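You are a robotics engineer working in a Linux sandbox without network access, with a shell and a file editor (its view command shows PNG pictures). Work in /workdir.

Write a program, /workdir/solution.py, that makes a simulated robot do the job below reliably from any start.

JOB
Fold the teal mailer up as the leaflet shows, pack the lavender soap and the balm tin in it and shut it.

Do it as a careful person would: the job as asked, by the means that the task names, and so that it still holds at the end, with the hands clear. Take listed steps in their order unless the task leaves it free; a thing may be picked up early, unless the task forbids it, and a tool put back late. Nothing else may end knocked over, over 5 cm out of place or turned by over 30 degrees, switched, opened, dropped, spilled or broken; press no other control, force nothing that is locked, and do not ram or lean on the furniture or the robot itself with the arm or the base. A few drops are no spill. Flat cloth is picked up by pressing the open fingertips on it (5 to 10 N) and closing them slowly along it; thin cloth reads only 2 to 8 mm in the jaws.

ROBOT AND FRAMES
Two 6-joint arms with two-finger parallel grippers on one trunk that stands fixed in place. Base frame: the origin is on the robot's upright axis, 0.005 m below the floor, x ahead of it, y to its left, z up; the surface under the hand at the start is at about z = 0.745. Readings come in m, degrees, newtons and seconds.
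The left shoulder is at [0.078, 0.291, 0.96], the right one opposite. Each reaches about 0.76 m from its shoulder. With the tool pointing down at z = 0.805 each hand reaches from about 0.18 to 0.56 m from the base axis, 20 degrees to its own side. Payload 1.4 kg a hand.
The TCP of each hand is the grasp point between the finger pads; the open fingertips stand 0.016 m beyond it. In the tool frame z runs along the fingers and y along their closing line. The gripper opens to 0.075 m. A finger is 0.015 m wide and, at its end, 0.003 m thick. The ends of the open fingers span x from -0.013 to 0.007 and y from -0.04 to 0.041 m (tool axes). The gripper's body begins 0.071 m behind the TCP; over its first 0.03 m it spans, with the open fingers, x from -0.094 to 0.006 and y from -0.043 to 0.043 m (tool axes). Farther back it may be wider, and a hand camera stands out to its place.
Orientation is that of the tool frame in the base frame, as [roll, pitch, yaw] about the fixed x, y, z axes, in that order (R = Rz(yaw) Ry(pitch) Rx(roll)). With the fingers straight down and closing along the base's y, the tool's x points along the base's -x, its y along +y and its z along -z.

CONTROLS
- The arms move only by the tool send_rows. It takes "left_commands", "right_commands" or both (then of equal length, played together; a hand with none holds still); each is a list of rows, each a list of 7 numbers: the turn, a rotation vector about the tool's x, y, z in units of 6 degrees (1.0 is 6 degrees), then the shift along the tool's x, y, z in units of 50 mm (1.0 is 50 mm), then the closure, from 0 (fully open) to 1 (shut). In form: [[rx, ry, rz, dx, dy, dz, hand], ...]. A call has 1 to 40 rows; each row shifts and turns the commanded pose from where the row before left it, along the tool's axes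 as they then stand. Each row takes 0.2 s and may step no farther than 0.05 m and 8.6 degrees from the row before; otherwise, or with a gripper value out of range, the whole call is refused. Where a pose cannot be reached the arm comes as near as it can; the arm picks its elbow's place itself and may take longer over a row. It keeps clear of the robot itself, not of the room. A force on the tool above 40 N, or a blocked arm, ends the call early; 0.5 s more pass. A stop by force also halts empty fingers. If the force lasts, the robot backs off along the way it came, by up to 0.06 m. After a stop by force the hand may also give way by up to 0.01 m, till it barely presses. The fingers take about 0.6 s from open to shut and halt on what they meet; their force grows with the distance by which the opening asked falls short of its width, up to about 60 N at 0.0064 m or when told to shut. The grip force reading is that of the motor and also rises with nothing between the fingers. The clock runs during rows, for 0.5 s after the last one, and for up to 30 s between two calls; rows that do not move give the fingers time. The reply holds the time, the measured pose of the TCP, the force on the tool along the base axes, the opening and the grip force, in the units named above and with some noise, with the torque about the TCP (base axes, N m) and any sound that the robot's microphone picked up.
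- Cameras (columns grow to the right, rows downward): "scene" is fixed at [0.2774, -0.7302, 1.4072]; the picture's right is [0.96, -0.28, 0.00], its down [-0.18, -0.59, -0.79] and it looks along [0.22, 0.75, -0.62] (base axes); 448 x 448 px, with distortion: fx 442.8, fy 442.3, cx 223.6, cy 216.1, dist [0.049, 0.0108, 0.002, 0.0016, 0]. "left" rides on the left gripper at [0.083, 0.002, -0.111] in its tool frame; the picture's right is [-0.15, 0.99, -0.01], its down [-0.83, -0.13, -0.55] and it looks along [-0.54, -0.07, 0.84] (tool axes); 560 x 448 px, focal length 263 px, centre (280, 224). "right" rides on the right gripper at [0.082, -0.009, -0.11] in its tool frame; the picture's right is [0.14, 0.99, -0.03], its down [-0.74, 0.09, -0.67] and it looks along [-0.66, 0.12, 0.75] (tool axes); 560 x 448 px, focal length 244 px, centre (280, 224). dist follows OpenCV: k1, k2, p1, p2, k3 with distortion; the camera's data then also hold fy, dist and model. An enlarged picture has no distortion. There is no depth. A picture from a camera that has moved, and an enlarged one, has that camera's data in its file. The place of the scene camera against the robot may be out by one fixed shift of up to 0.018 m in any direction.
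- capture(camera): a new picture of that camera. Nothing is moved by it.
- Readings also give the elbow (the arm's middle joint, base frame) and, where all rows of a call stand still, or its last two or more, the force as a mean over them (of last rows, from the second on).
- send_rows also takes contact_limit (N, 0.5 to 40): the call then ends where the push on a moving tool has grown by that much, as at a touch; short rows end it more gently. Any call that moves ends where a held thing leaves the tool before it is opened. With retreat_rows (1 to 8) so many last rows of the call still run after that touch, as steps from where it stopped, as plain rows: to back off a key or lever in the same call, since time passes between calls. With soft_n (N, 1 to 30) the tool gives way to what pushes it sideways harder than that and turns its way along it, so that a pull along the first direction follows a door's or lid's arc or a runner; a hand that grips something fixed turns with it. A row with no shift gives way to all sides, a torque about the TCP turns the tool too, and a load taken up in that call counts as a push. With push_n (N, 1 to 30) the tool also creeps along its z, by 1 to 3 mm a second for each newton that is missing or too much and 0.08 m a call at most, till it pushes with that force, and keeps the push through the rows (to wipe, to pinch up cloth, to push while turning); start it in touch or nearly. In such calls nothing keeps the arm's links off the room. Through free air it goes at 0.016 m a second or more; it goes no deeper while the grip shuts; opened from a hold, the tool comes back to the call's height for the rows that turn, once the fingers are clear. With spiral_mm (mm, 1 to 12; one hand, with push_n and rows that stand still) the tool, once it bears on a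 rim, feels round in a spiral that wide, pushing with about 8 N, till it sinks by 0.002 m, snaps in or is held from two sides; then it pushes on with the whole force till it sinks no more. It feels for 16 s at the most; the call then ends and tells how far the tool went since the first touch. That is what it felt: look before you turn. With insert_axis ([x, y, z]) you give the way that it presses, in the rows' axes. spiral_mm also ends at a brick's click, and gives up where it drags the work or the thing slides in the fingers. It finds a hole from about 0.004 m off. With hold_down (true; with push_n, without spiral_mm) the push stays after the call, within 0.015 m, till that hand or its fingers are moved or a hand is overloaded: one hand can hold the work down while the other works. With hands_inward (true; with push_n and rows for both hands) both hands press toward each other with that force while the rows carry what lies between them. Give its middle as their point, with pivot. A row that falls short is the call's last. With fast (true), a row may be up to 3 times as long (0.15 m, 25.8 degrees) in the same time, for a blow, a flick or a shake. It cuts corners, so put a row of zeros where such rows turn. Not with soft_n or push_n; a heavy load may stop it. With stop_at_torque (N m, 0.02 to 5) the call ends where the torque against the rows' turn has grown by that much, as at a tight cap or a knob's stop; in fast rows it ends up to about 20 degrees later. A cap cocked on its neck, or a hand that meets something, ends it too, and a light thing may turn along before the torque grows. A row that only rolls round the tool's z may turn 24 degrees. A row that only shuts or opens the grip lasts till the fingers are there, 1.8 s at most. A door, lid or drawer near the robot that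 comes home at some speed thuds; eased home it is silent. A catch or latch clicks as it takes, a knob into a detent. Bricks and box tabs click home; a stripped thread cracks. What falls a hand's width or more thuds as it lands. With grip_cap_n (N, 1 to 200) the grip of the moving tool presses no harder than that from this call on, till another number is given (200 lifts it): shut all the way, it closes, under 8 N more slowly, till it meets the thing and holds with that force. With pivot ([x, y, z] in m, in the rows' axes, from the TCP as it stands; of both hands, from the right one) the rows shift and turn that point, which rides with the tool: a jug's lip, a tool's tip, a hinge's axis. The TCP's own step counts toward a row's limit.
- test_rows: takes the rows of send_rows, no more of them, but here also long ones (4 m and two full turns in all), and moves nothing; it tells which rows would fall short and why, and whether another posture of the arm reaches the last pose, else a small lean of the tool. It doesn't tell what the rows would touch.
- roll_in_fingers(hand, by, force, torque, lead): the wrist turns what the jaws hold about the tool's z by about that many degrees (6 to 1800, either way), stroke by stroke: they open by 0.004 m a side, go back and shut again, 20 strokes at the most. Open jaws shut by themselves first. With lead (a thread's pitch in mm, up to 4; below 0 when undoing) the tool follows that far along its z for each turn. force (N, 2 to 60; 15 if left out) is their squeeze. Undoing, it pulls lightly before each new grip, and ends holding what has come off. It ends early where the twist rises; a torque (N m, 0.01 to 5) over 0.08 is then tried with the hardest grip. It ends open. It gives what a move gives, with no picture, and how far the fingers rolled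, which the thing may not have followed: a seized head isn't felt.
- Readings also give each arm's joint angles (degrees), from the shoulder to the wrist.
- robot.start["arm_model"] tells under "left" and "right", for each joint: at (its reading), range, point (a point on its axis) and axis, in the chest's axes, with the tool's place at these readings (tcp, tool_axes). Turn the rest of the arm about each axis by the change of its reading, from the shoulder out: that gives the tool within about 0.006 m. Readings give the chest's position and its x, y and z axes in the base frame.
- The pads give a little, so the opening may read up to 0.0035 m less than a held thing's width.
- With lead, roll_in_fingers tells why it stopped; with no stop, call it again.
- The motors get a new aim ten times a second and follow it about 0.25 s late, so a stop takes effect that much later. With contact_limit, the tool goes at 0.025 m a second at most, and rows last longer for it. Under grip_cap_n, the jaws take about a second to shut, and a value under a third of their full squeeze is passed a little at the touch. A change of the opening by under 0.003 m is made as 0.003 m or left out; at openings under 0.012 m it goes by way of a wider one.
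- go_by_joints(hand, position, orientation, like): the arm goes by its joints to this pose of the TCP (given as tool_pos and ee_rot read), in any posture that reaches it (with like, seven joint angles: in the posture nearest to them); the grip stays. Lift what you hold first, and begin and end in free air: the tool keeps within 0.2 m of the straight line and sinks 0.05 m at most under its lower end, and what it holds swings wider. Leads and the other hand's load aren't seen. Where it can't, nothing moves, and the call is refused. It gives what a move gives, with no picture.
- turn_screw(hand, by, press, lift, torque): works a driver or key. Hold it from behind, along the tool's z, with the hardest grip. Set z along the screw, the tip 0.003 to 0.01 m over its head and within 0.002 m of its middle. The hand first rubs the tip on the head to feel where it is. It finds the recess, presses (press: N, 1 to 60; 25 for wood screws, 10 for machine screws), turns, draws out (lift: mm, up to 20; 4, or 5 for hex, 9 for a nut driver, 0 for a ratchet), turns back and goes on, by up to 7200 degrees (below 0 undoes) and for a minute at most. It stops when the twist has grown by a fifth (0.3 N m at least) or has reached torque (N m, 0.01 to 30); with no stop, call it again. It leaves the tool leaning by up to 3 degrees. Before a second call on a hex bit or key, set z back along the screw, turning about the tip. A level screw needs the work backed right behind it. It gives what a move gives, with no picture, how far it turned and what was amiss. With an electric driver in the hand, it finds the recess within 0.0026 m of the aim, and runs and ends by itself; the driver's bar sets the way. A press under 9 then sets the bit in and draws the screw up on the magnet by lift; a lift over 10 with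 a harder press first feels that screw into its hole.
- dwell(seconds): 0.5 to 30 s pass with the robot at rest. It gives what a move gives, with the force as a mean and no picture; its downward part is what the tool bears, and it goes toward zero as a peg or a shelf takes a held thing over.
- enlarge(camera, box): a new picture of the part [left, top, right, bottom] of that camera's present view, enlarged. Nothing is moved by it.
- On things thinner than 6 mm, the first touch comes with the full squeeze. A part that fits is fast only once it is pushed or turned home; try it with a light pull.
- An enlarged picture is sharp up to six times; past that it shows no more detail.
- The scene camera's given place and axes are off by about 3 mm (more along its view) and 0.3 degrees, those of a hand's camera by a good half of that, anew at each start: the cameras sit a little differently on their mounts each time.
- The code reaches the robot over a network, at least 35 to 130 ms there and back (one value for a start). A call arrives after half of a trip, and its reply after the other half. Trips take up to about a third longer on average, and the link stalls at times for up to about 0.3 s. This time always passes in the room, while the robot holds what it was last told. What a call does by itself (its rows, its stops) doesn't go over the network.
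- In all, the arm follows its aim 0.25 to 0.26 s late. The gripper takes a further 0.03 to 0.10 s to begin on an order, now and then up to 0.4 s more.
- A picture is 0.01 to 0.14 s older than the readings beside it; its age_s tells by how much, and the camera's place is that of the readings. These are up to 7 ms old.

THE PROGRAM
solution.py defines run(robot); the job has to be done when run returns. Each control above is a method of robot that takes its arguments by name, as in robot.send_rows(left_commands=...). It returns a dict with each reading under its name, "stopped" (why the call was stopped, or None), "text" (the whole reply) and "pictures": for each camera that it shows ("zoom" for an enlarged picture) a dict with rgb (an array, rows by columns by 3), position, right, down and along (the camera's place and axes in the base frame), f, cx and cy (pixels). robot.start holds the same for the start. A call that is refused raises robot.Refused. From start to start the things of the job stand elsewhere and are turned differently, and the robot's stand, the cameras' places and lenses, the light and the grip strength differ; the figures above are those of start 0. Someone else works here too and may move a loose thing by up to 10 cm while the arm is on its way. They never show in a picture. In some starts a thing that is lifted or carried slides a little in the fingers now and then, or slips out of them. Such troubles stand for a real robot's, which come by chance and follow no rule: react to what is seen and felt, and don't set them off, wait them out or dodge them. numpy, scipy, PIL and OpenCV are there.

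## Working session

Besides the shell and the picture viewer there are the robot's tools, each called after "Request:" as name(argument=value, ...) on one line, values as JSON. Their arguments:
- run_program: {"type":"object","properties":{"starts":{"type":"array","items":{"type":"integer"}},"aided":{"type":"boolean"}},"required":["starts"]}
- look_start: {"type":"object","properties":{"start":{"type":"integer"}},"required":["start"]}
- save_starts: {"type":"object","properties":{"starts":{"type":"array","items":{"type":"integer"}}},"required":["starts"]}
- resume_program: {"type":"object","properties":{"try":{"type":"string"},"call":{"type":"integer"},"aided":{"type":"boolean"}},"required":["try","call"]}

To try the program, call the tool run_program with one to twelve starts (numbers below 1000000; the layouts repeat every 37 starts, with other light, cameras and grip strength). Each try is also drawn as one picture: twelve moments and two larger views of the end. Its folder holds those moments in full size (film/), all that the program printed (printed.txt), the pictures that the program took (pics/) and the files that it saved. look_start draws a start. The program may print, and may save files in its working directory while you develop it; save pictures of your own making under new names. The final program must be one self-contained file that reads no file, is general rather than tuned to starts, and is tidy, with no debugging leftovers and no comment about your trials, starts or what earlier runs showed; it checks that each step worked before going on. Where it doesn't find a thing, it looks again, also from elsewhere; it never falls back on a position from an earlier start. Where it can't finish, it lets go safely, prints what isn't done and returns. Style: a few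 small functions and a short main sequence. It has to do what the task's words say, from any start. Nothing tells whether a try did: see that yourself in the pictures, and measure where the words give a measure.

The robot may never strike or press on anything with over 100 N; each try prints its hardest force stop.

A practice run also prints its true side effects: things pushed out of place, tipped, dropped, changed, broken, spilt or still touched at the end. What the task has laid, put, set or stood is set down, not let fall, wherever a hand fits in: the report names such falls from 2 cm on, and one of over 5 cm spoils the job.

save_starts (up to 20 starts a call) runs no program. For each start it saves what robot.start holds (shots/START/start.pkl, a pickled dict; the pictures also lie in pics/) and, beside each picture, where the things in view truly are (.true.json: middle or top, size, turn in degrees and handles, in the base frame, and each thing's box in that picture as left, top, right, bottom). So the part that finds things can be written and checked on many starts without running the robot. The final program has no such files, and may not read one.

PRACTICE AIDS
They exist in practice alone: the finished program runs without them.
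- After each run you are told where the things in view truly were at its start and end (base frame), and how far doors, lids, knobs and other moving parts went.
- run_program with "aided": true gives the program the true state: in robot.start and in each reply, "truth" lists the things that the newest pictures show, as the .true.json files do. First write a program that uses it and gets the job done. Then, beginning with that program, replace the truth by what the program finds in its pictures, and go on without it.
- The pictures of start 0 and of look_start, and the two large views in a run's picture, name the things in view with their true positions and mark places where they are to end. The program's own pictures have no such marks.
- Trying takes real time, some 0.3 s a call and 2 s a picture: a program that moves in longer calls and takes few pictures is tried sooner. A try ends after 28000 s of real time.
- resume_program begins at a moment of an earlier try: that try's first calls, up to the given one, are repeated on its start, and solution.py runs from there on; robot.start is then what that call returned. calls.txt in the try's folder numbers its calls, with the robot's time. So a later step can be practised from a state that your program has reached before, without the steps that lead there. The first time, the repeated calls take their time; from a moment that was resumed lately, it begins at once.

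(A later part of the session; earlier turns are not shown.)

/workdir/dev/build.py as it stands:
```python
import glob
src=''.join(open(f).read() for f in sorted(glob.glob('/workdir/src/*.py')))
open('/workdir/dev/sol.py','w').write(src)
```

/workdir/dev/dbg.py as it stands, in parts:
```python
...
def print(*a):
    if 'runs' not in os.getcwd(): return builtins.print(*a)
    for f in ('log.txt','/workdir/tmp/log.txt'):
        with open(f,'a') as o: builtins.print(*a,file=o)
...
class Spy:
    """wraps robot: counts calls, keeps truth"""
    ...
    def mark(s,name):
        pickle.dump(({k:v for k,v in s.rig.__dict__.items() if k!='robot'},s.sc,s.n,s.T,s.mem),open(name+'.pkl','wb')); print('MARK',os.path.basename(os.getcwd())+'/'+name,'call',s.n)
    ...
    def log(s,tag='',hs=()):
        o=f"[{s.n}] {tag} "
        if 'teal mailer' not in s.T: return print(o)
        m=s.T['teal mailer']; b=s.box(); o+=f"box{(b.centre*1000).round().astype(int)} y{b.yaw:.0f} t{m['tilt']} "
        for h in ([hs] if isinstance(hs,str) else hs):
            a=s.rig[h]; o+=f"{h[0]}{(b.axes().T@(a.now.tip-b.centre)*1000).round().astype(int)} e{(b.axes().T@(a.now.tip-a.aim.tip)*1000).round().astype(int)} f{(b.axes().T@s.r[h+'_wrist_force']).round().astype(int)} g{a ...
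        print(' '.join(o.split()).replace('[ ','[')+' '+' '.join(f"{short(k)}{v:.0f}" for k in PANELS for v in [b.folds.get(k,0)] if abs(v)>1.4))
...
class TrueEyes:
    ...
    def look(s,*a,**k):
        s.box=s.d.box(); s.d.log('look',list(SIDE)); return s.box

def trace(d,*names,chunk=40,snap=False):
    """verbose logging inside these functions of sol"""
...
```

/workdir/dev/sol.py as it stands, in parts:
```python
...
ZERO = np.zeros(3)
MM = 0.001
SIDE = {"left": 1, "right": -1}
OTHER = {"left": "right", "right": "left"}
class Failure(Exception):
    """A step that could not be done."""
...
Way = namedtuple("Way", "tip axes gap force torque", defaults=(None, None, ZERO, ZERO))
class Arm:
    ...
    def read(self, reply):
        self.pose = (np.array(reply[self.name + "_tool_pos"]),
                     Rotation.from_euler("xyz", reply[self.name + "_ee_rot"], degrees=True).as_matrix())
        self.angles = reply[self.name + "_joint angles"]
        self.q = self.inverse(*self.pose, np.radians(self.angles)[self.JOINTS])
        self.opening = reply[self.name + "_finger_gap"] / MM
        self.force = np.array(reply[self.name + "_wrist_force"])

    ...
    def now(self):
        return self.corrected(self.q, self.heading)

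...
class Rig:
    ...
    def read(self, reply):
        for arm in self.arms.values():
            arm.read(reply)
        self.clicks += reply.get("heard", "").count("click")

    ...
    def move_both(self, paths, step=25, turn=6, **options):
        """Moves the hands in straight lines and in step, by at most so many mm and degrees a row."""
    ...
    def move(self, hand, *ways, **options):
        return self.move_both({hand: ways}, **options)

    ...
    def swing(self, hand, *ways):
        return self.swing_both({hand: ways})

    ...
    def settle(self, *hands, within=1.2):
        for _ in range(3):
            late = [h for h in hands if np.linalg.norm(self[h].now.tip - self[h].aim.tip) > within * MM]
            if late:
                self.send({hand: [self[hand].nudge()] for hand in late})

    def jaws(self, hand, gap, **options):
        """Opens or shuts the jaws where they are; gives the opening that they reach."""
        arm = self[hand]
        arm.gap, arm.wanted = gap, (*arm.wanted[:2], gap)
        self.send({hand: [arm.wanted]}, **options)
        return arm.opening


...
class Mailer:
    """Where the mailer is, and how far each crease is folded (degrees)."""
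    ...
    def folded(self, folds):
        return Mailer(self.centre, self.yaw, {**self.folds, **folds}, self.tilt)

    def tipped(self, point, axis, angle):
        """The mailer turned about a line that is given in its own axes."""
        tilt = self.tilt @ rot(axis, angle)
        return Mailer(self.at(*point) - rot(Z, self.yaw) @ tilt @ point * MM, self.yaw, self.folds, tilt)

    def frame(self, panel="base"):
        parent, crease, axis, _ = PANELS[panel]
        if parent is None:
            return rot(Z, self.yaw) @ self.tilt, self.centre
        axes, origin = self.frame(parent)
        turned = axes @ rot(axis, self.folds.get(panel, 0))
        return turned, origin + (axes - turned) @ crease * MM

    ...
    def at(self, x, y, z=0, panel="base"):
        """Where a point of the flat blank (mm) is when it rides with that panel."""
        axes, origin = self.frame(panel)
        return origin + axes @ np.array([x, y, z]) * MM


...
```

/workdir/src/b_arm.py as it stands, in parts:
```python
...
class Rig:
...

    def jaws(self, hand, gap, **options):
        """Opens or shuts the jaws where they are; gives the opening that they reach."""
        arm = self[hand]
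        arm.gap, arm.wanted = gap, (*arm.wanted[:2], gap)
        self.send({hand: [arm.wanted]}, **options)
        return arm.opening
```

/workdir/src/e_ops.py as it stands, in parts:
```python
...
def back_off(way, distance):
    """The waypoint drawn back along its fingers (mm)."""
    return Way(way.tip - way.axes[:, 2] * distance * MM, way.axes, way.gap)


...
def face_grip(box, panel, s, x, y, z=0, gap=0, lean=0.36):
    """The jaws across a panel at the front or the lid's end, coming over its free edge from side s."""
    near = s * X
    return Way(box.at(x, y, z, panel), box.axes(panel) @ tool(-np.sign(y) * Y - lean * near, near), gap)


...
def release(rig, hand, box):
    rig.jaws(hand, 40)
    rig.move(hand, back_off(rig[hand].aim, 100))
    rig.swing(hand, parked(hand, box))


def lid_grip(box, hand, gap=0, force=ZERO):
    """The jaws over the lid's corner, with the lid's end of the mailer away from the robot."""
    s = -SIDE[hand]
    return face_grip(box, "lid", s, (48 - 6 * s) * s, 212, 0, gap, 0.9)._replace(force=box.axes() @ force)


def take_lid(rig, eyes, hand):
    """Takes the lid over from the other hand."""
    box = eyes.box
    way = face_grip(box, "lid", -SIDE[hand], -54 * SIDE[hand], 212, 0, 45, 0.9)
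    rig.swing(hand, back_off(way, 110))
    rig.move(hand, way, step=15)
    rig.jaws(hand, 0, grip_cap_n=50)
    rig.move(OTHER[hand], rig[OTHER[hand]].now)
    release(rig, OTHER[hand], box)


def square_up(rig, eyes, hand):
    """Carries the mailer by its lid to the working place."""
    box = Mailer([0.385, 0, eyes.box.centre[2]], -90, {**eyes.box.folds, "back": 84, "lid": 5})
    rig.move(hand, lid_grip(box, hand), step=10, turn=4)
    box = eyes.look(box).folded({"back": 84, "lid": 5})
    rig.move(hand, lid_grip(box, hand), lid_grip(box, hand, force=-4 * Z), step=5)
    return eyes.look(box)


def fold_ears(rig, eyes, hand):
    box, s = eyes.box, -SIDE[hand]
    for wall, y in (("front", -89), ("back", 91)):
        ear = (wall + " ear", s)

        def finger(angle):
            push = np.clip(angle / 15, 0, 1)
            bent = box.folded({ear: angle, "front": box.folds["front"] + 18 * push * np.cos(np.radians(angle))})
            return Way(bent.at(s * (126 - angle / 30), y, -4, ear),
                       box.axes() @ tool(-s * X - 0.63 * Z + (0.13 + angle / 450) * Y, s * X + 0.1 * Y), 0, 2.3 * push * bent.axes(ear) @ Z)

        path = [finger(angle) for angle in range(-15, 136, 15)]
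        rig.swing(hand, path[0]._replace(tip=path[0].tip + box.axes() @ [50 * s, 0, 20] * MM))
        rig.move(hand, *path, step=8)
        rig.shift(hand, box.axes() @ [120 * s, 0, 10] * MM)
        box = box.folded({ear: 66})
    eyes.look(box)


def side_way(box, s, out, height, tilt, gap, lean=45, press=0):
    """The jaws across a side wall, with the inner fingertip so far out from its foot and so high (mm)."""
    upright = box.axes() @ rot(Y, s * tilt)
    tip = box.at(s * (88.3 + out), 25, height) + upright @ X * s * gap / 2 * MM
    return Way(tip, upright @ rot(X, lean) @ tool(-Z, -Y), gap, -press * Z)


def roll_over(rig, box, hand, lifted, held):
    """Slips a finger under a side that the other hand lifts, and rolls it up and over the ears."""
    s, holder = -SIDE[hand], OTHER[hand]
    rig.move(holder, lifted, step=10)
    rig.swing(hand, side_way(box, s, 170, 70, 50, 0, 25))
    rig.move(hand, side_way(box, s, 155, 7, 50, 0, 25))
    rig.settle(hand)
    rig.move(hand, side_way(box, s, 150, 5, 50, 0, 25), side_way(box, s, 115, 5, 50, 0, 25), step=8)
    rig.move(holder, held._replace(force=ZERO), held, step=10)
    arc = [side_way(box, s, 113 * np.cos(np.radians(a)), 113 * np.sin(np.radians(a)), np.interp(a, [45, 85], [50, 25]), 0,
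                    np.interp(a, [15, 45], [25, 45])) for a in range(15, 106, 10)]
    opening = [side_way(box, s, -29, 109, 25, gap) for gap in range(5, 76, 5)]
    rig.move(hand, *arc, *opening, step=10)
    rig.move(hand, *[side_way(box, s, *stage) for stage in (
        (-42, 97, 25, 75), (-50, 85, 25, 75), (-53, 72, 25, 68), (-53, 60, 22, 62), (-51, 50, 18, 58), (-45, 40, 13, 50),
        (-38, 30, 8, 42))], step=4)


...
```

View /workdir/tmp/sheet0.png

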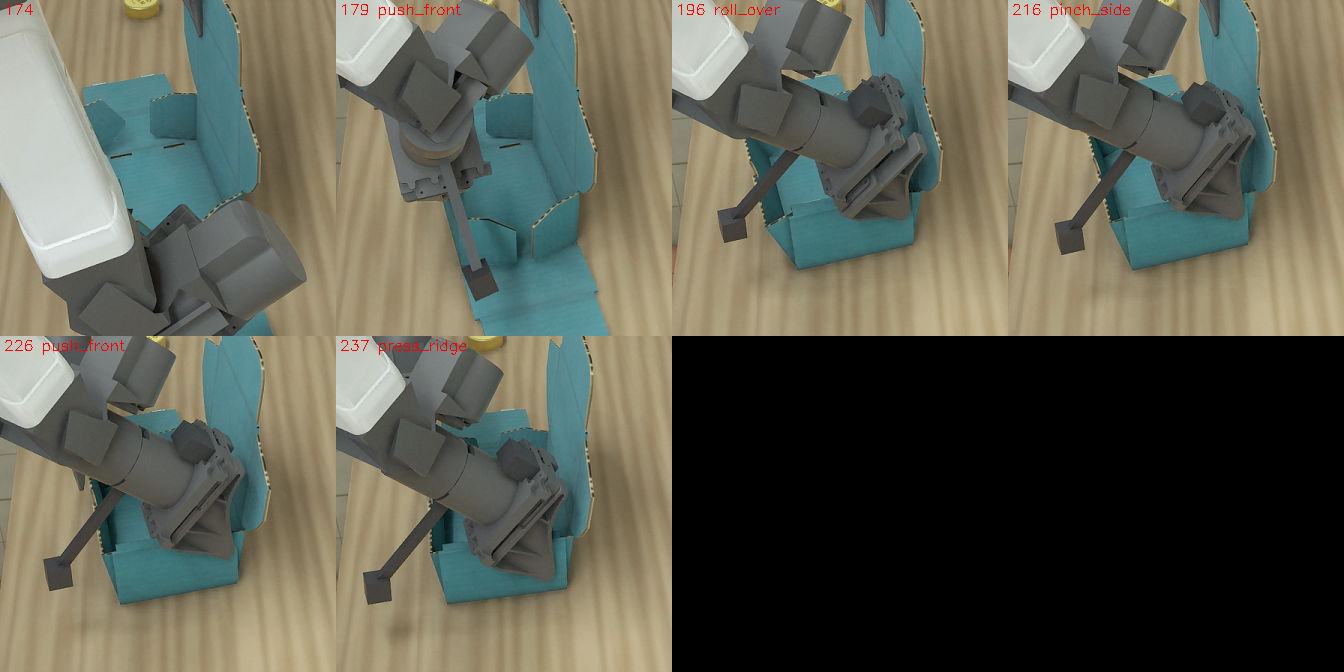

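```bash
cd /workdir
python3 - <<'E'
p='/workdir/src/e_ops.py'; s=open(p).read()
a=s.index('def lid_grip'); b=s.index('def take_lid')
s=s[:a]+'''def riding(way, box, panel):
    """Gives, for another state of the mailer, the waypoint of a hand that holds this panel so."""
    axes, origin = box.frame(panel)
    tip, held = axes.T @ (way.tip - origin), axes.T @ way.axes
    return lambda other: Way(other.at(*tip / MM, panel), other.axes(panel) @ held)


def loaded(way, force, point):
    """The waypoint with a force that acts through another point."""
    return way._replace(force=way.force + force, torque=way.torque + np.cross(point - way.tip, force))


def on_hinge(way, box, pull, press):
    """A waypoint of the hand on the lid that pulls the back wall's top forward and presses it down."""
    return loaded(way, box.axes() @ [0, -pull, -press], box.at(0, 121.4, 0, "back"))


'''+s[b:]
a=s.index('def square_up'); b=s.index('def fold_ears')
s=s[:a]+'''def square_up(rig, eyes, hand):
    """Carries the mailer by its lid to the working place."""
    upright = {"back": 84, "lid": 3}
    box = Mailer([0.385, 0, eyes.box.centre[2]], -90, {**eyes.box.folds, **upright})
    rig.move(hand, riding(rig[hand].now, eyes.box, "lid")(box), step=10, turn=4)
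    box = eyes.look(box).folded(upright)
    way = riding(rig[hand].now, eyes.box, "lid")(box)
    rig.move(hand, way, on_hinge(way, box, 0, 4), step=5)
    return eyes.look(box)


'''+s[b:]
a=s.index('def roll_over')
s=s[:a]+'''def slip_under(rig, box, hand, lifted, lowered):
    """Slips a finger under a side while the other hand lifts the mailer."""
    s, holder = -SIDE[hand], OTHER[hand]
    rig.move(holder, lifted, step=10)
    rig.swing(hand, side_way(box, s, 170, 70, 50, 0, 25))
    rig.move(hand, side_way(box, s, 155, 7, 50, 0, 25))
    rig.settle(hand)
    rig.move(hand, side_way(box, s, 150, 5, 50, 0, 25), side_way(box, s, 115, 5, 50, 0, 25), step=8)
    rig.move(holder, lowered, step=10)


def roll_over(rig, box, hand):
    """Lifts a side with the finger under it, and rolls it up and over the ears."""
    s = -SIDE[hand]
    arc = [side_way(box, s, 113 * np.cos(np.radians(a)), 113 * np.sin(np.radians(a)), np.interp(a, [45, 85], [50, 25]), 0,
                    np.interp(a, [15, 45], [25, 45])) for a in range(15, 106, 10)]
    opening = [side_way(box, s, -29, 109, 25, gap) for gap in range(5, 76, 5)]
    rig.move(hand, *arc, *opening, step=10)
    rig.move(hand, *[side_way(box, s, *stage[:4], press=stage[4]) for stage in (
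        (-42, 97, 25, 75, 2), (-50, 85, 25, 75, 3), (-53, 72, 25, 68, 3), (-53, 60, 22, 62, 4), (-51, 50, 18, 58, 4),
        (-47, 38, 13, 52, 5), (-41, 26, 8, 45, 6))], step=4)


def pinch_side(rig, box, hand):
    """Squeezes the inner wall against the outer one, following the jaws as they shut."""
    gap = rig.jaws(hand, 0, grip_cap_n=60)
    for _ in range(30):
        rig.move(hand, *[side_way(box, -SIDE[hand], 1.5 - gap, 24, (gap - 9) / 5, gap, press=8)._replace(gap=0)] * 6, step=4)
        if gap < 11:
            return
        gap = rig[hand].opening
    raise Failure("an inner side wall does not roll down")


def press_ridge(rig, box, hand, against=(ZERO, ZERO)):
    """Presses the rolled wall down with the palm, the jaws loose around it, till its tabs click."""
    rig.jaws(hand, 15)
    for press in (4, 10, 15, 20, 20):
        way = side_way(box, -SIDE[hand], -9.5, 15, 0, 12)
        rig.move(hand, *[loaded(loaded(way, -press * Z, back_off(way, 80).tip), *against)] * 5, step=3)
        if rig.clicks:
            break
    rig.move(hand, side_way(box, -SIDE[hand], -9.5, 24, 0, 12), step=4)
    if not rig.clicks:
        raise Failure("the tabs of a side wall do not click")


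def front_push(box, hand, angle, depth, force=0):
    s = -SIDE[hand]
    way = face_grip(box.folded({"front": 85}), "front", s, 30 * s, -108, 0, 0, 1)
    return Way(box.folded({"front": angle}).at(30 * s, -110, depth, "front"), way.axes, 0, force * box.axes() @ Y)


def touch_front(rig, box, hand):
    start = front_push(box, hand, box.folds["front"], -18)
    rig.swing(hand, back_off(start, 100))
    rig.move(hand, start)
    rig.move(hand, front_push(box, hand, 82, -4), step=5)


def leave_front(rig, box, hand):
    clear = front_push(box, hand, 80, -28)
    rig.move(hand, clear, back_off(clear, 100))


def first_side(rig, eyes, hand):
    box, s, holder = eyes.box.folded({"back": 85, "lid": -2}), -SIDE[hand], OTHER[hand]
    lid = riding(rig[holder].now, eyes.box, "lid")
    rig.clicks = 0
    touch_front(rig, box, hand)
    leave_front(rig, box, hand)
    slip_under(rig, box, hand, lid(box.folded({"back": 66}).tipped(-56.5 * Y, X, 17)), lid(box))
    box = eyes.look(box).folded({"back": 85, "lid": -2})
    rig.move(holder, lid(box), on_hinge(lid(box), box, 1, 8), step=5)
    roll_over(rig, box, hand)
    box = box.folded({"back": 91, "lid": -6})
    rig.move(holder, on_hinge(lid(box), box, 3, 8), step=3)
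    pinch_side(rig, box, hand)
    rig.jaws(hand, 0, grip_cap_n=12)
    rig.move(holder, rig[holder].now)
    release(rig, holder, box)
    box = eyes.look(box)
    touch_front(rig, box, holder)
    stay = rig[hand].now._replace(force=-6 * Z)
    pushes = [front_push(box, holder, 91, -4, force) for force in (1, 2, 3, 4, 5, 6, 7, 8, 8, 8, 8, 6, 4, 2)]
    rig.move_both({holder: pushes, hand: [loaded(stay, -0.7 * way.force, way.tip) for way in pushes]})
    press_ridge(rig, box, hand)
    leave_front(rig, box, holder)
    eyes.look(box)


def second_side(rig, eyes, hand):
    box, s, holder = eyes.box, -SIDE[hand], OTHER[hand]

    def hold(box, press=0):
        return side_way(box, -s, -3.4, 24, 0, 0, press=press)

    rig.jaws(holder, 0, grip_cap_n=40)
    box = Mailer([0.385, 0, box.centre[2]], -90, box.folds)
    rig.move(holder, hold(box), step=8)
    box = eyes.look(box)
    rig.clicks = 0
    slip_under(rig, box, hand, hold(box.tipped(-90 * s * X, -s * Y, 6)), hold(box))
    rig.move(holder, hold(box, 8))
    roll_over(rig, box, hand)
    pinch_side(rig, box, hand)
    press_ridge(rig, box, hand)
    eyes.look(box)
'''
open(p,'w').write(s)
E
cat > solution.py <<'E'
import sys; sys.path.insert(0,'/workdir/dev')
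from dbg import *
def run(robot):
    d=Spy(robot,'059_start0/a'); rig=d.rig; eyes=TrueEyes(d); d.log('start',list(SIDE))
    trace(d,'roll_over','pinch_side','press_ridge',chunk=12,snap=True); trace(d,'first_side','second_side',chunk=7); trace(d,'slip_under','release','touch_front','leave_front')
    try:
        sol.first_side(rig,eyes,'right'); d.mark('b')
        sol.second_side(rig,eyes,'left'); d.mark('c')
    except Failure as e: print(e)
E
python3 dev/build.py
```

```text
(no output)
```

Request:
resume_program(try="059_start0", call=174, aided=true)

```text
start 0: the program ran to its end; ended at 447 s after 50 calls; force stops 0; side effects: gift right side is still touched; gift right inner is still touched; gift front is still touched; picture: runs/060_start0/film.png
truly, at the start (base frame, m): teal mailer middle [0.424, 0.087, 0.747], turned 111.0 degrees; lavender soap middle [0.304, -0.266, 0.756], turned 176.0 degrees; teal mailer inside top [0.421, 0.086, 0.748], turned 111.0 degrees; balm tin middle [0.436, 0.391, 0.754], turned -72.0 degrees; teal mailer right back ear middle [0.304, 0.159, 0.747], turned to 0.0 degrees (shut 90.0, open 0.0); teal mailer right lid wing middle [0.224, 0.119, 0.747], turned to 0.0 degrees (shut 90.0, open 0.0); teal mailer right outer wall middle [0.382, 0.201, 0.747], turned to -0.0 degrees (shut 90.0, open 0.0); teal mailer right wall top middle [0.369, 0.234, 0.747], turned to 0.0 degrees (shut 90.0, open 0.0); teal mailer back wall middle [0.341, 0.056, 0.747], turned to -0.0 degrees (shut 90.0, open 0.0); teal mailer left lid wing middle [0.295, -0.07, 0.747], turned to 0.0 degrees (shut 90.0, open 0.0); teal mailer right inner wall middle [0.357, 0.267, 0.747], turned to 0.0 degrees (shut 90.0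, open 0.0); teal mailer lid middle [0.259, 0.025, 0.747], turned to -0.0 degrees (shut 90.0, open 0.0); teal mailer tuck flap middle [0.181, -0.005, 0.747], turned to -0.0 degrees (shut 90.0, open 0.0); teal mailer left back ear middle [0.381, -0.047, 0.747], turned to 0.0 degrees (shut 90.0, open 0.0); teal mailer right front ear middle [0.468, 0.221, 0.747], turned to -0.0 degrees (shut 90.0, open 0.0); teal mailer front wall middle [0.507, 0.119, 0.747], turned to 0.0 degrees (shut 90.0, open 0.0)
truly, at the end (base frame, m): teal mailer middle [0.379, 0.009, 0.748], turned -92.0 degrees; lavender soap middle [0.475, -0.416, 0.756], turned 143.0 degrees; teal mailer inside top [0.383, 0.009, 0.749], turned -92.0 degrees; balm tin middle [0.436, 0.391, 0.754], turned -72.0 degrees; teal mailer right outer wall middle [0.375, -0.078, 0.782], turned to 90.1 degrees (shut 90.0, open 0.0); teal mailer right inner wall middle [0.375, -0.069, 0.786], turned to 119.3 degrees (shut 90.0, open 0.0); teal mailer right back ear middle [0.412, -0.077, 0.784], turned to 89.6 degrees (shut 90.0, open 0.0); teal mailer right wall top middle [0.375, -0.075, 0.816], turned to 52.8 degrees (shut 90.0, open 0.0); teal mailer right front ear middle [0.338, -0.074, 0.784], turned to 89.7 degrees (shut 90.0, open 0.0); teal mailer front wall middle [0.317, 0.012, 0.78], turned to 79.8 degrees (shut 90.0, open 0.0); teal mailer left front ear middle [0.344, 0.104, 0.782], turned to 73.0 degrees (shut 90.0, open 0.0); teal mailer back wall middle [0.441, 0.007, 0.78], turned to 80.2 degrees (shut 90.0, open 0.0); teal mailer right lid wing middle [0.452, -0.093, 0.867], turned to 0.0 degrees (shut 90.0, open 0.0); teal mailer left outer wall middle [0.384, 0.13, 0.747], turned to 0.7 degrees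 (shut 90.0, open 0.0); teal mailer left back ear middle [0.421, 0.102, 0.782], turned to 68.8 degrees (shut 90.0, open 0.0); teal mailer lid middle [0.456, 0.007, 0.866], turned to -0.7 degrees (shut 90.0, open 0.0)
truly, parts that move: teal mailer right back ear turns from 90 (shut) to 0 (open) degrees: 0 at the start, -1.3 to 136.1 on the way, 89.6 at the end; teal mailer right lid wing turns from 90 (shut) to 0 (open) degrees: 0 at the start, 0 to 0 on the way, 0 at the end; teal mailer right outer wall turns from 90 (shut) to 0 (open) degrees: -0 at the start, -0.2 to 92 on the way, 90.1 at the end; teal mailer right wall top turns from 90 (shut) to 0 (open) degrees: 0 at the start, -0.1 to 62 on the way, 52.8 at the end; teal mailer back wall turns from 90 (shut) to 0 (open) degrees: -0 at the start, -0 to 88 on the way, 80.2 at the end; teal mailer left lid wing turns from 90 (shut) to 0 (open) degrees: 0 at the start, 0 to 0.9 on the way, 0.9 at the end; teal mailer right inner wall turns from 90 (shut) to 0 (open) degrees: 0 at the start, 0 to 123.9 on the way, 119.3 at the end; teal mailer lid turns from 90 (shut) to 0 (open) degrees: -0 at the start, -4.5 to 6.7 on the way, -0.7 at the end
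```

```bash
cd /workdir && sed 's/ fe-7. be-6.//' tmp/log.txt
```

```text
[177] start box[388 3 747] y-89 t0 l[-56 65 150] e[-4 -1 -6] f[0 -1 2] g2.0 r[185 28 43] e[2 -2 -3] f[0 -1 -1] g0.0 F56 B86 L2 fe+75 be+68
> first_side
> touch_front
[178] . box[388 3 747] y-89 t0 r[94 -97 113] e[-7 11 8] f[0 0 0] g0.0 F56 B86 L2 fe+75 be+68
[179] . box[388 3 747] y-89 t0 r[33 -106 30] e[3 -5 -4] f[1 -1 0] g0.0 F56 B86 L2 fe+75 be+68
[180] . box[388 3 747] y-89 t0 r[31 -74 50] e[2 -6 -2] f[0 -2 -1] g0.0 F81 B86 L2 fe+75 be+68
> leave_front
[181] . box[388 3 747] y-89 t0 r[99 -93 120] e[-1 7 2] f[0 1 -1] g0.0 F73 B86 L2 fe+75 be+68
> slip_under
[182] . box[384 5 761] y-89 t14 l[-54 79 164] e[0 1 -4] f[0 -3 -2] g2.0 F72 B68 fe+75 be+68
[183] . box[379 6 761] y-89 t13 r[264 33 52] e[2 -1 -4] f[1 -2 0] g0.0 F72 B68 fe+75 be+68
[184] . box[379 6 761] y-89 t13 r[245 28 -11] e[-1 -6 -4] f[1 -1 1] g0.0 F72 B68 fe+75 be+68
[185] . box[379 6 761] y-89 t13 r[247 37 -8] e[0 3 -1] f[1 0 0] g0.0 F72 B68 fe+75 be+68
[186] . box[379 6 761] y-89 t13 r[246 35 -7] e[-1 1 0] f[-1 0 -1] g0.0 F72 B68 fe+75 be+68
[187] . box[378 12 761] y-88 t13 r[218 30 -14] e[5 -1 -5] f[2 1 -1] g0.0 F72 B68 fe+75 be+68
[188] . box[378 13 748] y-88 t1 l[-51 81 151] e[-7 -3 3] f[-1 2 2] g2.0 F72 B79 L3 fe+75 be+68 o+5 t+3 i+3
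[188] look box[378 13 748] y-88 t1 l[-51 81 151] e[-7 -3 3] f[-1 2 2] g2.0 r[217 33 0] e[4 1 -4] f[2 1 -2] g0.0 F72 B79 L3 fe+75 be+68 o+5 t+3 i+3
[189] . box[378 13 747] y-88 t0 l[-57 78 149] e[-1 4 -2] f[1 3 7] g2.0 F72 B80 L4 fe+75 be+68 o+4 t+3 i+3
[190] . box[378 13 747] y-88 t0 l[-57 77 148] e[-2 3 -2] f[1 1 9] g2.0 F72 B80 L4 fe+75 be+68 o+4 t+3 i+3
> roll_over
[191] . box[377 14 747] y-89 t0 r[154 26 92] e[60 0 -3] f[1 0 -1] g0.0 F72 B79 L6 fe+75 be+78 o+51 t+8 i+7
[192] . box[377 14 747] y-89 t0 r[71 28 109] e[-23 1 15] f[2 0 1] g9.6 F69 B79 L6 fe+95 be+99 o+92 t+17 i+13
[193] . box[377 14 747] y-89 t0 r[93 30 100] e[-1 4 6] f[0 1 1] g69.9 F69 B79 L6 fe+96 be+99 o+92 t+21 i+12
[194] . box[377 14 747] y-89 t0 r[95 31 100] e[1 4 5] f[0 1 0] g75.1 F69 B79 L6 fe+95 be+98 o+92 t+21 i+12
[195] . box[377 14 747] y-89 t0 r[72 24 58] e[2 -3 34] f[1 -1 3] g67.9 F69 B79 L6 fe+100 be+94 o+90 t+62 i+27
   # 196 {'stopped': 'stopped in row 12 (right hand): the held thing left the tool; the commanded pose is now the measured one'}
[196] . box[377 14 747] y-89 t0 r[68 23 31] e[-3 -3 7] f[3 -4 6] g44.1 F69 B79 L6 fe+93 be+92 o+91 t+34 i+103
[199] . box[368 12 747] y-88 t0 l[-58 83 147] e[-2 -2 -3] f[1 1 5] g2.0 r[69 21 22] e[0 -13 -2] f[4 -8 14] g44.4 F69 B77 L7 fe+89 be+89 o+89 t+33 i+109
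[201] . box[368 12 747] y-88 t0 l[-57 67 149] e[-1 -8 -2] f[0 4 9] g2.0 F70 B88 L-4 fe+89 be+90 o+89 t+33 i+109
> pinch_side
[202] . box[368 12 747] y-88 t0 r[77 22 20] e[8 -12 -4] f[1 -6 14] g24.6 F70 B88 L-4 fe+90 be+90 o+90 t+39 i+121
[203] . box[367 12 747] y-87 t0 r[86 22 18] e[8 -13 -6] f[0 -3 12] g8.4 F70 B88 L-4 fe+90 be+90 o+90 t+55 i+124
[204] . box[367 11 747] y-87 t0 r[86 22 19] e[1 -12 -6] f[0 -1 6] g8.4 F71 B88 L-4 fe+90 be+90 o+90 t+56 i+123
[206] . box[367 11 747] y-87 t0 r[83 22 19] e[-2 -12 -6] f[0 -2 7] g15.9 F71 B88 L-4 fe+90 be+90 o+90 t+53 i+118
[207] . box[367 11 747] y-87 t0 l[-55 69 151] e[2 2 2] f[1 3 0] g2.0 F71 B88 L-4 fe+90 be+90 o+90 t+51 i+116
[208] . box[367 11 747] y-87 t0 l[-55 69 151] e[2 2 2] f[0 3 1] g2.0 F71 B88 L-4 fe+90 be+90 o+90 t+49 i+115
> release
[209] . box[367 11 747] y-87 t0 l[-58 67 149] e[-1 -1 0] f[0 3 0] g40.0 F72 B81 L-2 fe+90 be+90 o+90 t+47 i+115
[210] . box[367 11 747] y-87 t0 l[-121 83 226] e[0 5 1] f[-1 -2 -1] g40.0 F72 B80 fe+90 be+90 o+90 t+46 i+115
[211] . box[367 11 747] y-87 t0 l[-289 -51 200] e[3 0 -1] f[1 1 1] g75.1 F72 B80 fe+90 be+90 o+90 t+46 i+115
[211] look box[367 11 747] y-87 t0 l[-289 -51 200] e[3 0 -1] f[1 1 1] g75.1 r[78 22 20] e[-7 -12 -5] f[0 -2 10] g25.2 F72 B80 fe+90 be+90 o+90 t+46 i+115
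> touch_front
[212] . box[367 11 747] y-87 t0 l[-107 -100 112] e[-6 -4 -5] f[0 1 -1] g0.0 F73 B80 fe+90 be+90 o+90 t+46 i+115
[213] . box[367 11 747] y-87 t0 l[-35 -94 42] e[-5 -4 -4] f[-1 -1 0] g0.0 F74 B80 fe+89 be+90 o+90 t+46 i+115
[214] . box[367 11 747] y-87 t0 l[-32 -79 48] e[-2 -11 -4] f[0 -3 1] g0.0 F74 B80 fe+89 be+90 o+90 t+46 i+115
[215] . box[375 13 747] y-92 t0 l[-33 -74 48] e[-10 -4 -5] f[-2 -8 2] g0.0 r[74 17 19] e[-4 -4 -1] f[0 5 6] g27.0 F75 B80 fe+89 be+90 o+90 t+46 i+114
[216] . box[375 13 747] y-92 t0 l[-31 -75 48] e[-9 -5 -5] f[-3 -2 1] g0.0 r[75 19 20] e[-4 -2 0] f[-1 1 6] g26.7 F76 B80 fe+89 be+89 o+90 t+46 i+114
> press_ridge
[217] . box[375 13 747] y-92 t0 r[75 19 20] e[-4 -2 0] f[1 2 7] g26.7 F76 B80 fe+89 be+89 o+90 t+46 i+114
[218] . box[380 12 747] y-91 t0 r[78 21 20] e[-6 2 5] f[0 -2 6] g26.1 F77 B80 fe+89 be+89 o+90 t+47 i+114
[219] . box[380 12 747] y-91 t0 r[77 20 19] e[-7 2 4] f[0 -3 12] g27.0 F78 B80 fe+90 be+89 o+90 t+46 i+113
[220] . box[380 12 747] y-91 t0 r[77 19 18] e[-7 1 3] f[0 -2 17] g26.4 F78 B80 fe+90 be+89 o+90 t+47 i+113
[221] . box[380 12 747] y-91 t0 r[78 16 16] e[-6 -2 1] f[-1 -1 21] g25.5 F79 B80 fe+90 be+89 o+90 t+49 i+113
[222] . box[380 12 747] y-91 t0 r[79 17 16] e[-5 -1 1] f[1 -2 22] g22.3 F79 B80 fe+90 be+89 o+90 t+52 i+113
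[223] . box[379 9 748] y-92 t1 r[82 23 22] e[2 2 -1] f[-1 0 -2] g17.1 F80 B80 fe+90 be+90 o+90 t+53 i+118
the tabs of a side wall do not click
```

```bash
cd /workdir && cut -c1-175 runs/055_start0/log.txt | head -60; cat runs/055_start0/solution.py 2>/dev/null | head -60; ls runs/055_start0
```

```text
[268] . box[385 -12 747] y-103 t0 l[-80 26 14] e[6 -4 -4] f[-4 -3 20] g18.0 F82 B91 L6 w+4 fe-92 be-90 o-90 t-74 i-96
   # 269 {'stopped': 'stopped in row 4 (left hand): the held thing left the tool; the commanded pose is now the measured one'}
[269] . box[380 -6 747] y-103 t0 l[-82 23 11] e[0 -11 -17] f[0 1 1] g15.7 F82 B91 L2 w+2 fe-90 be-90 o-90 t-70 i-104
[270] . box[378 -8 747] y-103 t0 l[-85 23 11] e[0 0 0] f[-1 0 0] g9.0 F82 B90 w+2 fe-90 be-90 o-90 t-69 i-111
[271] . box[378 -8 747] y-103 t0 l[-85 23 11] e[0 0 0] f[0 -1 1] g9.0 F82 B90 w+2 fe-90 be-90 o-90 t-69 i-111
[272] . box[378 -8 747] y-103 t0 l[-84 22 10] e[1 -1 -1] f[0 1 4] g9.0 F82 B90 w+2 fe-90 be-90 o-90 t-69 i-111
[273] . box[378 -8 747] y-103 t0 r[97 56 100] e[0 0 2] f[-1 -1 2] g49.6 F82 B89 w+2 fe-90 be-90 o-90 t-69 i-111
[274] . box[378 -8 747] y-103 t0 r[174 72 143] e[0 6 -2] f[0 0 -2] g49.6 F82 B89 w+2 fe-90 be-90 o-90 t-69 i-111
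[274] look box[378 -8 747] y-103 t0 l[-84 22 10] e[1 -2 -2] f[-1 0 8] g9.0 r[174 72 143] e[0 6 -2] f[0 0 -2] g49.6 F82 B89 w+2 fe-90 be-90 o-90 t-69 i-111
[275] . box[378 -8 747] y-103 t0 r[68 -90 89] e[1 -1 -2] f[-1 2 0] g0.0 F82 B89 w+2 fe-90 be-90 o-90 t-69 i-111
[276] . box[378 -8 747] y-103 t0 r[29 -84 45] e[3 0 -3] f[0 0 1] g0.0 F82 B89 w+2 fe-90 be-90 o-90 t-69 i-111
[277] . box[379 -8 747] y-102 t0 r[28 -64 50] e[4 -4 -2] f[3 -5 3] g0.0 F91 B89 w+2 fe-90 be-90 o-90 t-69 i-111
[278] . box[379 -8 747] y-102 t0 r[28 -65 50] e[4 -4 -1] f[2 -2 3] g0.0 F91 B89 w+2 fe-90 be-90 o-90 t-69 i-111
MARK 055_start0/a call 278
[278] look box[379 -8 747] y-102 t0 l[-84 22 10] e[0 -2 -2] f[0 0 7] g9.0 r[28 -65 50] e[4 -4 -1] f[2 -2 3] g0.0 F91 B89 w+2 fe-90 be-90 o-90 t-69 i-111
[279] . box[381 -7 751] y-102 t4 l[-84 21 11] e[0 -11 -2] f[0 -3 16] g9.0 F91 B89 w+2 fe-90 be-90 o-90 t-69 i-111
[280] . box[381 -7 751] y-102 t4 l[-84 20 11] e[0 -12 -2] f[1 -1 22] g9.0 F91 B89 w+2 fe-90 be-90 o-90 t-70 i-110
[281] . box[381 -7 751] y-102 t4 l[-85 17 8] e[-1 -14 -5] f[0 -1 26] g9.0 F91 B89 w+2 fe-90 be-90 o-90 t-72 i-108
   # 282 {'heard': 'click, click'}
[282] . box[380 -8 747] y-103 t0 l[-85 22 10] e[1 -9 -7] f[1 1 18] g11.9 F91 B88 w+2 fe-90 be-90 o-90 t-89 i-91
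[283] . box[380 -8 747] y-103 t0 l[-83 27 14] e[2 -4 -3] f[0 -1 10] g11.9 F91 B88 w+2 fe-90 be-90 o-90 t-89 i-91
[284] . box[380 -8 747] y-103 t0 l[-83 26 13] e[3 -5 -4] f[0 0 13] g11.9 F91 B88 w+2 fe-90 be-90 o-90 t-89 i-91
[285] . box[380 -8 747] y-103 t0 l[-83 24 11] e[2 -7 -6] f[0 1 18] g11.9 F91 B88 w+2 fe-90 be-90 o-90 t-90 i-90
[286] . box[380 -8 747] y-103 t0 l[-84 24 11] e[1 -7 -6] f[1 0 20] g8.7 F91 B88 w+2 fe-90 be-90 o-90 t-90 i-90
1.0, 0.0, 0.0002], [0.0, 1.0, 0.0001], [-0.0002, -0.0001, 1.0]]
stops so far: 3, the hardest at 42 N
[287] . box[380 -8 747] y-103 t0 l[-84 24 11] e[1 -7 -6] f[0 -1 20] g8.7 F91 B88 w+2 fe-90 be-90 o-90 t-90 i-90
MARK 055_start0/b call 287
[288] . box[380 -8 747] y-102 t0 l[-84 27 13] e[1 -3 -12] f[0 2 6] g8.7 F91 B88 w+2 fe-90 be-90 o-90 t-90 i-90
[289] . box[384 2 751] y-100 t3 l[-72 26 9] e[1 -5 -12] f[2 3 8] g39.7 F91 B88 w+2 fe-90 be-90 o-90 t-90 i-90
[290] . box[381 7 747] y-100 t0 l[-74 19 12] e[-5 -16 -23] f[1 0 -2] g39.7 F91 B88 w+2 fe-90 be-90 o-90 t-89 i-90
import sys; sys.path.insert(0,'/workdir/dev')
from dbg import *
def run(robot):
    d=Spy(robot,'054_start0/a'); rig=d.rig; eyes=TrueEyes(d); box=eyes.box; s=-1; h='left'; o='right'; d.verbose=True
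    W=lambda y,z,lean,f=0,g=13: (lambda w:w._replace(torque=np.cross(-w.axes[:,2]*.08,w.force)))(Way(box.at(-85.3,y,z),box.axes()@rot(X,lean)@tool(-Z,-Y),g,-f*Z))
    rig.jaws(h,16); rig.move(h,W(28,28,40,0,16),step=3); rig.jaws(h,0,grip_cap_n=20); rig.jaws(h,0)
    rig.move(h,rig[h].now._replace(force=-8*Z))
    rig.move(o,Way(rig[o].now.tip+.025*box.axes()@Y)); rig.move(o,back_off(rig[o].aim,90))
    b=eyes.look()
    P=lambda a,z,f=0: face_grip(b.folded({'front':a}),'front',1,25,-108,z,0,1)._replace(force=b.axes()@[0,f,0])
    rig.swing(o,back_off(P(82,-20),60)); rig.move(o,P(82,-20))
    rig.move(o,P(82,-4),P(92,-4,2),step=2)
    for f in (4,7,10):
        if d.box().folds['front']<89: rig.move(o,*[P(92,-4,f)]*6,step=2)
    rig.move(o,P(92,-4,1))
    d.mark('a'); box=eyes.look()
    for f in (10,16,22):
        rig.move(h,*[W(33,17,45,f,0)]*8,step=2)
    rig.jaws(h,12)
    for f in (10,16,22):
        rig.move(h,*[W(33,17,45,f,12)]*8,step=2)
    rig.jaws(h,0,grip_cap_n=30); print(d.r['text'][-100:]); rig.jaws(h,0); d.mark('b')
    rig.move(h,W(31,25,45,0,0)); rig.jaws(h,40); rig.move(h,W(31,35,45,0,40))
a.pkl
b.pkl
calls.txt
film
film.png
log.txt
printed.txt
solution.py
```

```bash
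cd /workdir && grep -l -E "[FB]1(4[4-9]|[5-7].)" runs/*/log.txt; for f in $(grep -l -E "[FB]1(4[4-9]|[5-7].)" runs/*/log.txt); do echo $f; grep -E "[FB]1[2-7]. " $f | cut -c1-150 | head -24; done
```

```text
runs/037_start0/log.txt
runs/041_start0/log.txt
runs/044_start0/log.txt
runs/037_start0/log.txt
[146] . box[375 52 748] y-169 t0 l[-22 -77 26] e[-1 -3 1] f[1 -8 8] g2.6 r[41 5 145] e[-5 -9 1] f[-4 3 6] g2.3 F50 B124 L-27
[147] . box[375 52 747] y-169 t0 l[-23 -78 27] e[-1 -3 0] f[1 -4 8] g2.6 r[40 -5 137] e[-6 -7 2] f[-1 2 9] g2.3 F49 B136 L-38
[148] . box[374 52 747] y-169 t0 l[-24 -78 26] e[-1 -4 -1] f[1 -3 6] g2.6 r[39 -9 133] e[-6 -1 11] f[-1 0 13] g2.3 F49 B139 L-40 be+-5 be--5
runs/041_start0/log.txt
[145] . box[373 57 747] y-169 t0 l[-23 -77 27] e[0 -19 -5] f[2 -5 10] g2.6 r[37 -18 141] e[-6 -124 -9] f[-3 4 3] g2.3 F52 B129 L-21 T-2
[146] . box[373 57 747] y-169 t0 l[-23 -76 27] e[0 -19 -5] f[3 -7 10] g2.6 r[38 -33 130] e[-4 -140 -21] f[-2 2 10] g2.3 F52 B138 L-25 T-2 be+-3 be--3
runs/044_start0/log.txt
[153] . box[378 47 747] y-167 t0 r[39 -3 139] e[-3 -5 -2] f[0 3 4] g2.0 F48 B133 L-36
[154] . box[378 48 747] y-167 t0 l[-19 -84 17] e[8 -5 -9] f[0 1 0] g34.5 F55 B133 L-36
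[155] . box[378 48 747] y-168 t0 l[5 -140 98] e[-2 -1 0] f[-1 1 0] g34.5 F56 B133 L-36
[156] . box[378 48 747] y-168 t0 l[17 -261 197] e[-4 2 -3] f[1 0 0] g74.5 F56 B133 L-36
[156] look box[378 48 747] y-168 t0 l[17 -261 197] e[-4 2 -3] f[1 0 0] g74.5 r[40 -2 139] e[-3 -6 -2] f[0 2 6] g2.0 F56 B133 L-36
[157] . box[378 48 747] y-168 t0 r[41 -10 133] e[-1 -1 2] f[0 1 11] g2.0 F56 B138 L-38 be+-3 be--3
[158] . box[378 48 747] y-168 t0 r[41 -15 129] e[-1 1 7] f[1 0 19] g2.3 F56 B142 L-41 be+-9 be--9
[159] . box[378 48 747] y-168 t0 r[43 -17 122] e[1 3 11] f[1 1 25] g2.3 F56 B146 L-45 be+-18 be--18
[160] . box[378 48 747] y-168 t0 r[43 -18 121] e[1 5 21] f[1 0 23] g2.3 F56 B148 L-46 be+-24 be--24
[161] . box[378 48 747] y-168 t0 r[43 -19 120] e[1 5 25] f[1 0 22] g2.3 F56 B149 L-48 be+-28 be--28
```

```bash
cd /workdir
python3 - <<'E'
p='/workdir/src/e_ops.py'; s=open(p).read()
a=s.index('def press_ridge'); b=s.index('def front_push')
s=s[:a]+'''def press_ridge(rig, box, hand, seconds):
    """Presses the rolled wall down with the palm, the jaws loose around it; tells whether its tabs clicked."""
    way = side_way(box, -SIDE[hand], -9.5, 15, 0, 12)._replace(gap=None)
    light, hard = (loaded(way, -press * Z, back_off(way, 80).tip) for press in (7, 21))
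    rig.move(hand, light, hard, hard, step=3)
    rig.jaws(hand, 12)
    for _ in range(seconds // 2):
        if not rig.clicks:
            rig.move(hand, *[hard] * 7)
    rig.jaws(hand, 0, grip_cap_n=20)
    rig.move(hand, light)
    return rig.clicks > 0


'''+s[b:]
a=s.index('    rig.jaws(hand, 0, grip_cap_n=12)'); b=s.index('    leave_front(rig, box, holder)')
s=s[:a]+'''    rig.wait(20)
    press_ridge(rig, box, hand, 10)
    rig.move(holder, rig[holder].now)
    release(rig, holder, box)
    box = eyes.look(box)
    touch_front(rig, box, holder)
    rig.move(holder, *[front_push(box, holder, 92, -4, force) for force in (1, 2, 3, 4, 5, 5, 5, 5, 3, 1)], step=2)
    press_ridge(rig, box, hand, 6)
'''+s[b:]
s=s.replace("    press_ridge(rig, box, hand)\n","    press_ridge(rig, box, hand, 10)\n")
s=s.replace("(-47, 38, 13, 52, 5), (-41, 26, 8, 45, 6))]","(-47, 40, 13, 52, 4), (-41, 30, 8, 45, 4))]")
open(p,'w').write(s)
p='/workdir/src/b_arm.py'; s=open(p).read()
s=s.replace('''    def jaws(self''','''    def wait(self, seconds):
        self.read(self.robot.dwell(seconds=seconds))

    def jaws(self''')
open(p,'w').write(s)
E
cat > solution.py <<'E'
import sys; sys.path.insert(0,'/workdir/dev')
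from dbg import *
def run(robot):
    d=Spy(robot,'059_start0/a'); rig=d.rig; eyes=TrueEyes(d); d.log('start',list(SIDE))
    trace(d,'roll_over','pinch_side','press_ridge',snap=True); trace(d,'second_side')
    try:
        sol.first_side(rig,eyes,'right'); d.mark('b')
        sol.second_side(rig,eyes,'left'); d.mark('c')
    except Failure as e: print(e)
E
python3 dev/build.py
```

```text
(no output)
```

Request:
resume_program(try="059_start0", call=174, aided=true)

```text
start 0: the program ran to its end; ended at 534 s after 101 calls; force stops 1, the hardest at 46 N; side effects: gift right side is still touched; gift right inner is still touched; gift left side is still touched; gift left inner is still touched; gift left roll is still touched; picture: runs/061_start0/film.png
truly, at the start (base frame, m): teal mailer middle [0.424, 0.087, 0.747], turned 111.0 degrees; lavender soap middle [0.304, -0.266, 0.756], turned 176.0 degrees; teal mailer inside top [0.421, 0.086, 0.748], turned 111.0 degrees; balm tin middle [0.436, 0.391, 0.754], turned -72.0 degrees; teal mailer right back ear middle [0.304, 0.159, 0.747], turned to 0.0 degrees (shut 90.0, open 0.0); teal mailer right lid wing middle [0.224, 0.119, 0.747], turned to 0.0 degrees (shut 90.0, open 0.0); teal mailer right outer wall middle [0.382, 0.201, 0.747], turned to -0.0 degrees (shut 90.0, open 0.0); teal mailer right wall top middle [0.369, 0.234, 0.747], turned to 0.0 degrees (shut 90.0, open 0.0); teal mailer back wall middle [0.341, 0.056, 0.747], turned to -0.0 degrees (shut 90.0, open 0.0); teal mailer left lid wing middle [0.295, -0.07, 0.747], turned to 0.0 degrees (shut 90.0, open 0.0); teal mailer right inner wall middle [0.357, 0.267, 0.747], turned to 0.0 degrees (shut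 90.0, open 0.0); teal mailer lid middle [0.259, 0.025, 0.747], turned to -0.0 degrees (shut 90.0, open 0.0); teal mailer tuck flap middle [0.181, -0.005, 0.747], turned to -0.0 degrees (shut 90.0, open 0.0); teal mailer left back ear middle [0.381, -0.047, 0.747], turned to 0.0 degrees (shut 90.0, open 0.0); teal mailer right front ear middle [0.468, 0.221, 0.747], turned to -0.0 degrees (shut 90.0, open 0.0); teal mailer front wall middle [0.507, 0.119, 0.747], turned to 0.0 degrees (shut 90.0, open 0.0)
truly, at the end (base frame, m): teal mailer middle [0.371, -0.008, 0.747], turned -88.0 degrees; lavender soap middle [0.475, -0.416, 0.756], turned 143.0 degrees; teal mailer inside top [0.375, -0.008, 0.748], turned -88.0 degrees; balm tin middle [0.436, 0.391, 0.754], turned -72.0 degrees; teal mailer left outer wall middle [0.368, 0.08, 0.78], turned to 90.2 degrees (shut 90.0, open 0.0); teal mailer right outer wall middle [0.375, -0.097, 0.78], turned to 90.3 degrees (shut 90.0, open 0.0); teal mailer left inner wall middle [0.368, 0.073, 0.78], turned to 91.1 degrees (shut 90.0, open 0.0); teal mailer right inner wall middle [0.375, -0.09, 0.782], turned to 109.4 degrees (shut 90.0, open 0.0); teal mailer right back ear middle [0.409, -0.092, 0.78], turned to 89.9 degrees (shut 90.0, open 0.0); teal mailer left back ear middle [0.403, 0.078, 0.78], turned to 89.8 degrees (shut 90.0, open 0.0); teal mailer right wall top middle [0.375, -0.093, 0.813], turned to 70.7 degrees (shut 90.0, open 0.0); teal mailer left wall top middle [0.368, 0.076, 0.812], turned to 89.4 degrees (shut 90.0, open 0.0); teal mailer left front ear middle [0.334, 0.075, 0.78], turned to 89.8 degrees (shut 90.0, open 0.0); teal mailer right front ear middle [0.341, -0.095, 0.78], turned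 to 89.9 degrees (shut 90.0, open 0.0); teal mailer back wall middle [0.431, -0.006, 0.779], turned to 84.2 degrees (shut 90.0, open 0.0); teal mailer right lid wing middle [0.447, -0.107, 0.866], turned to 0.0 degrees (shut 90.0, open 0.0)
truly, parts that move: teal mailer right back ear turns from 90 (shut) to 0 (open) degrees: 0 at the start, 0 to 99.4 on the way, 89.9 at the end; teal mailer right lid wing turns from 90 (shut) to 0 (open) degrees: 0 at the start, 0 to 0 on the way, 0 at the end; teal mailer right outer wall turns from 90 (shut) to 0 (open) degrees: -0 at the start, -0 to 92.1 on the way, 90.3 at the end; teal mailer right wall top turns from 90 (shut) to 0 (open) degrees: 0 at the start, 0 to 71.4 on the way, 70.7 at the end; teal mailer back wall turns from 90 (shut) to 0 (open) degrees: -0 at the start, -0 to 91.4 on the way, 84.2 at the end; teal mailer left lid wing turns from 90 (shut) to 0 (open) degrees: 0 at the start, 0 to 0.9 on the way, 0.9 at the end; teal mailer right inner wall turns from 90 (shut) to 0 (open) degrees: 0 at the start, 0 to 124 on the way, 109.4 at the end; teal mailer lid turns from 90 (shut) to 0 (open) degrees: -0 at the start, -7.2 to 6.6 on the way, -3.6 at the end
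```

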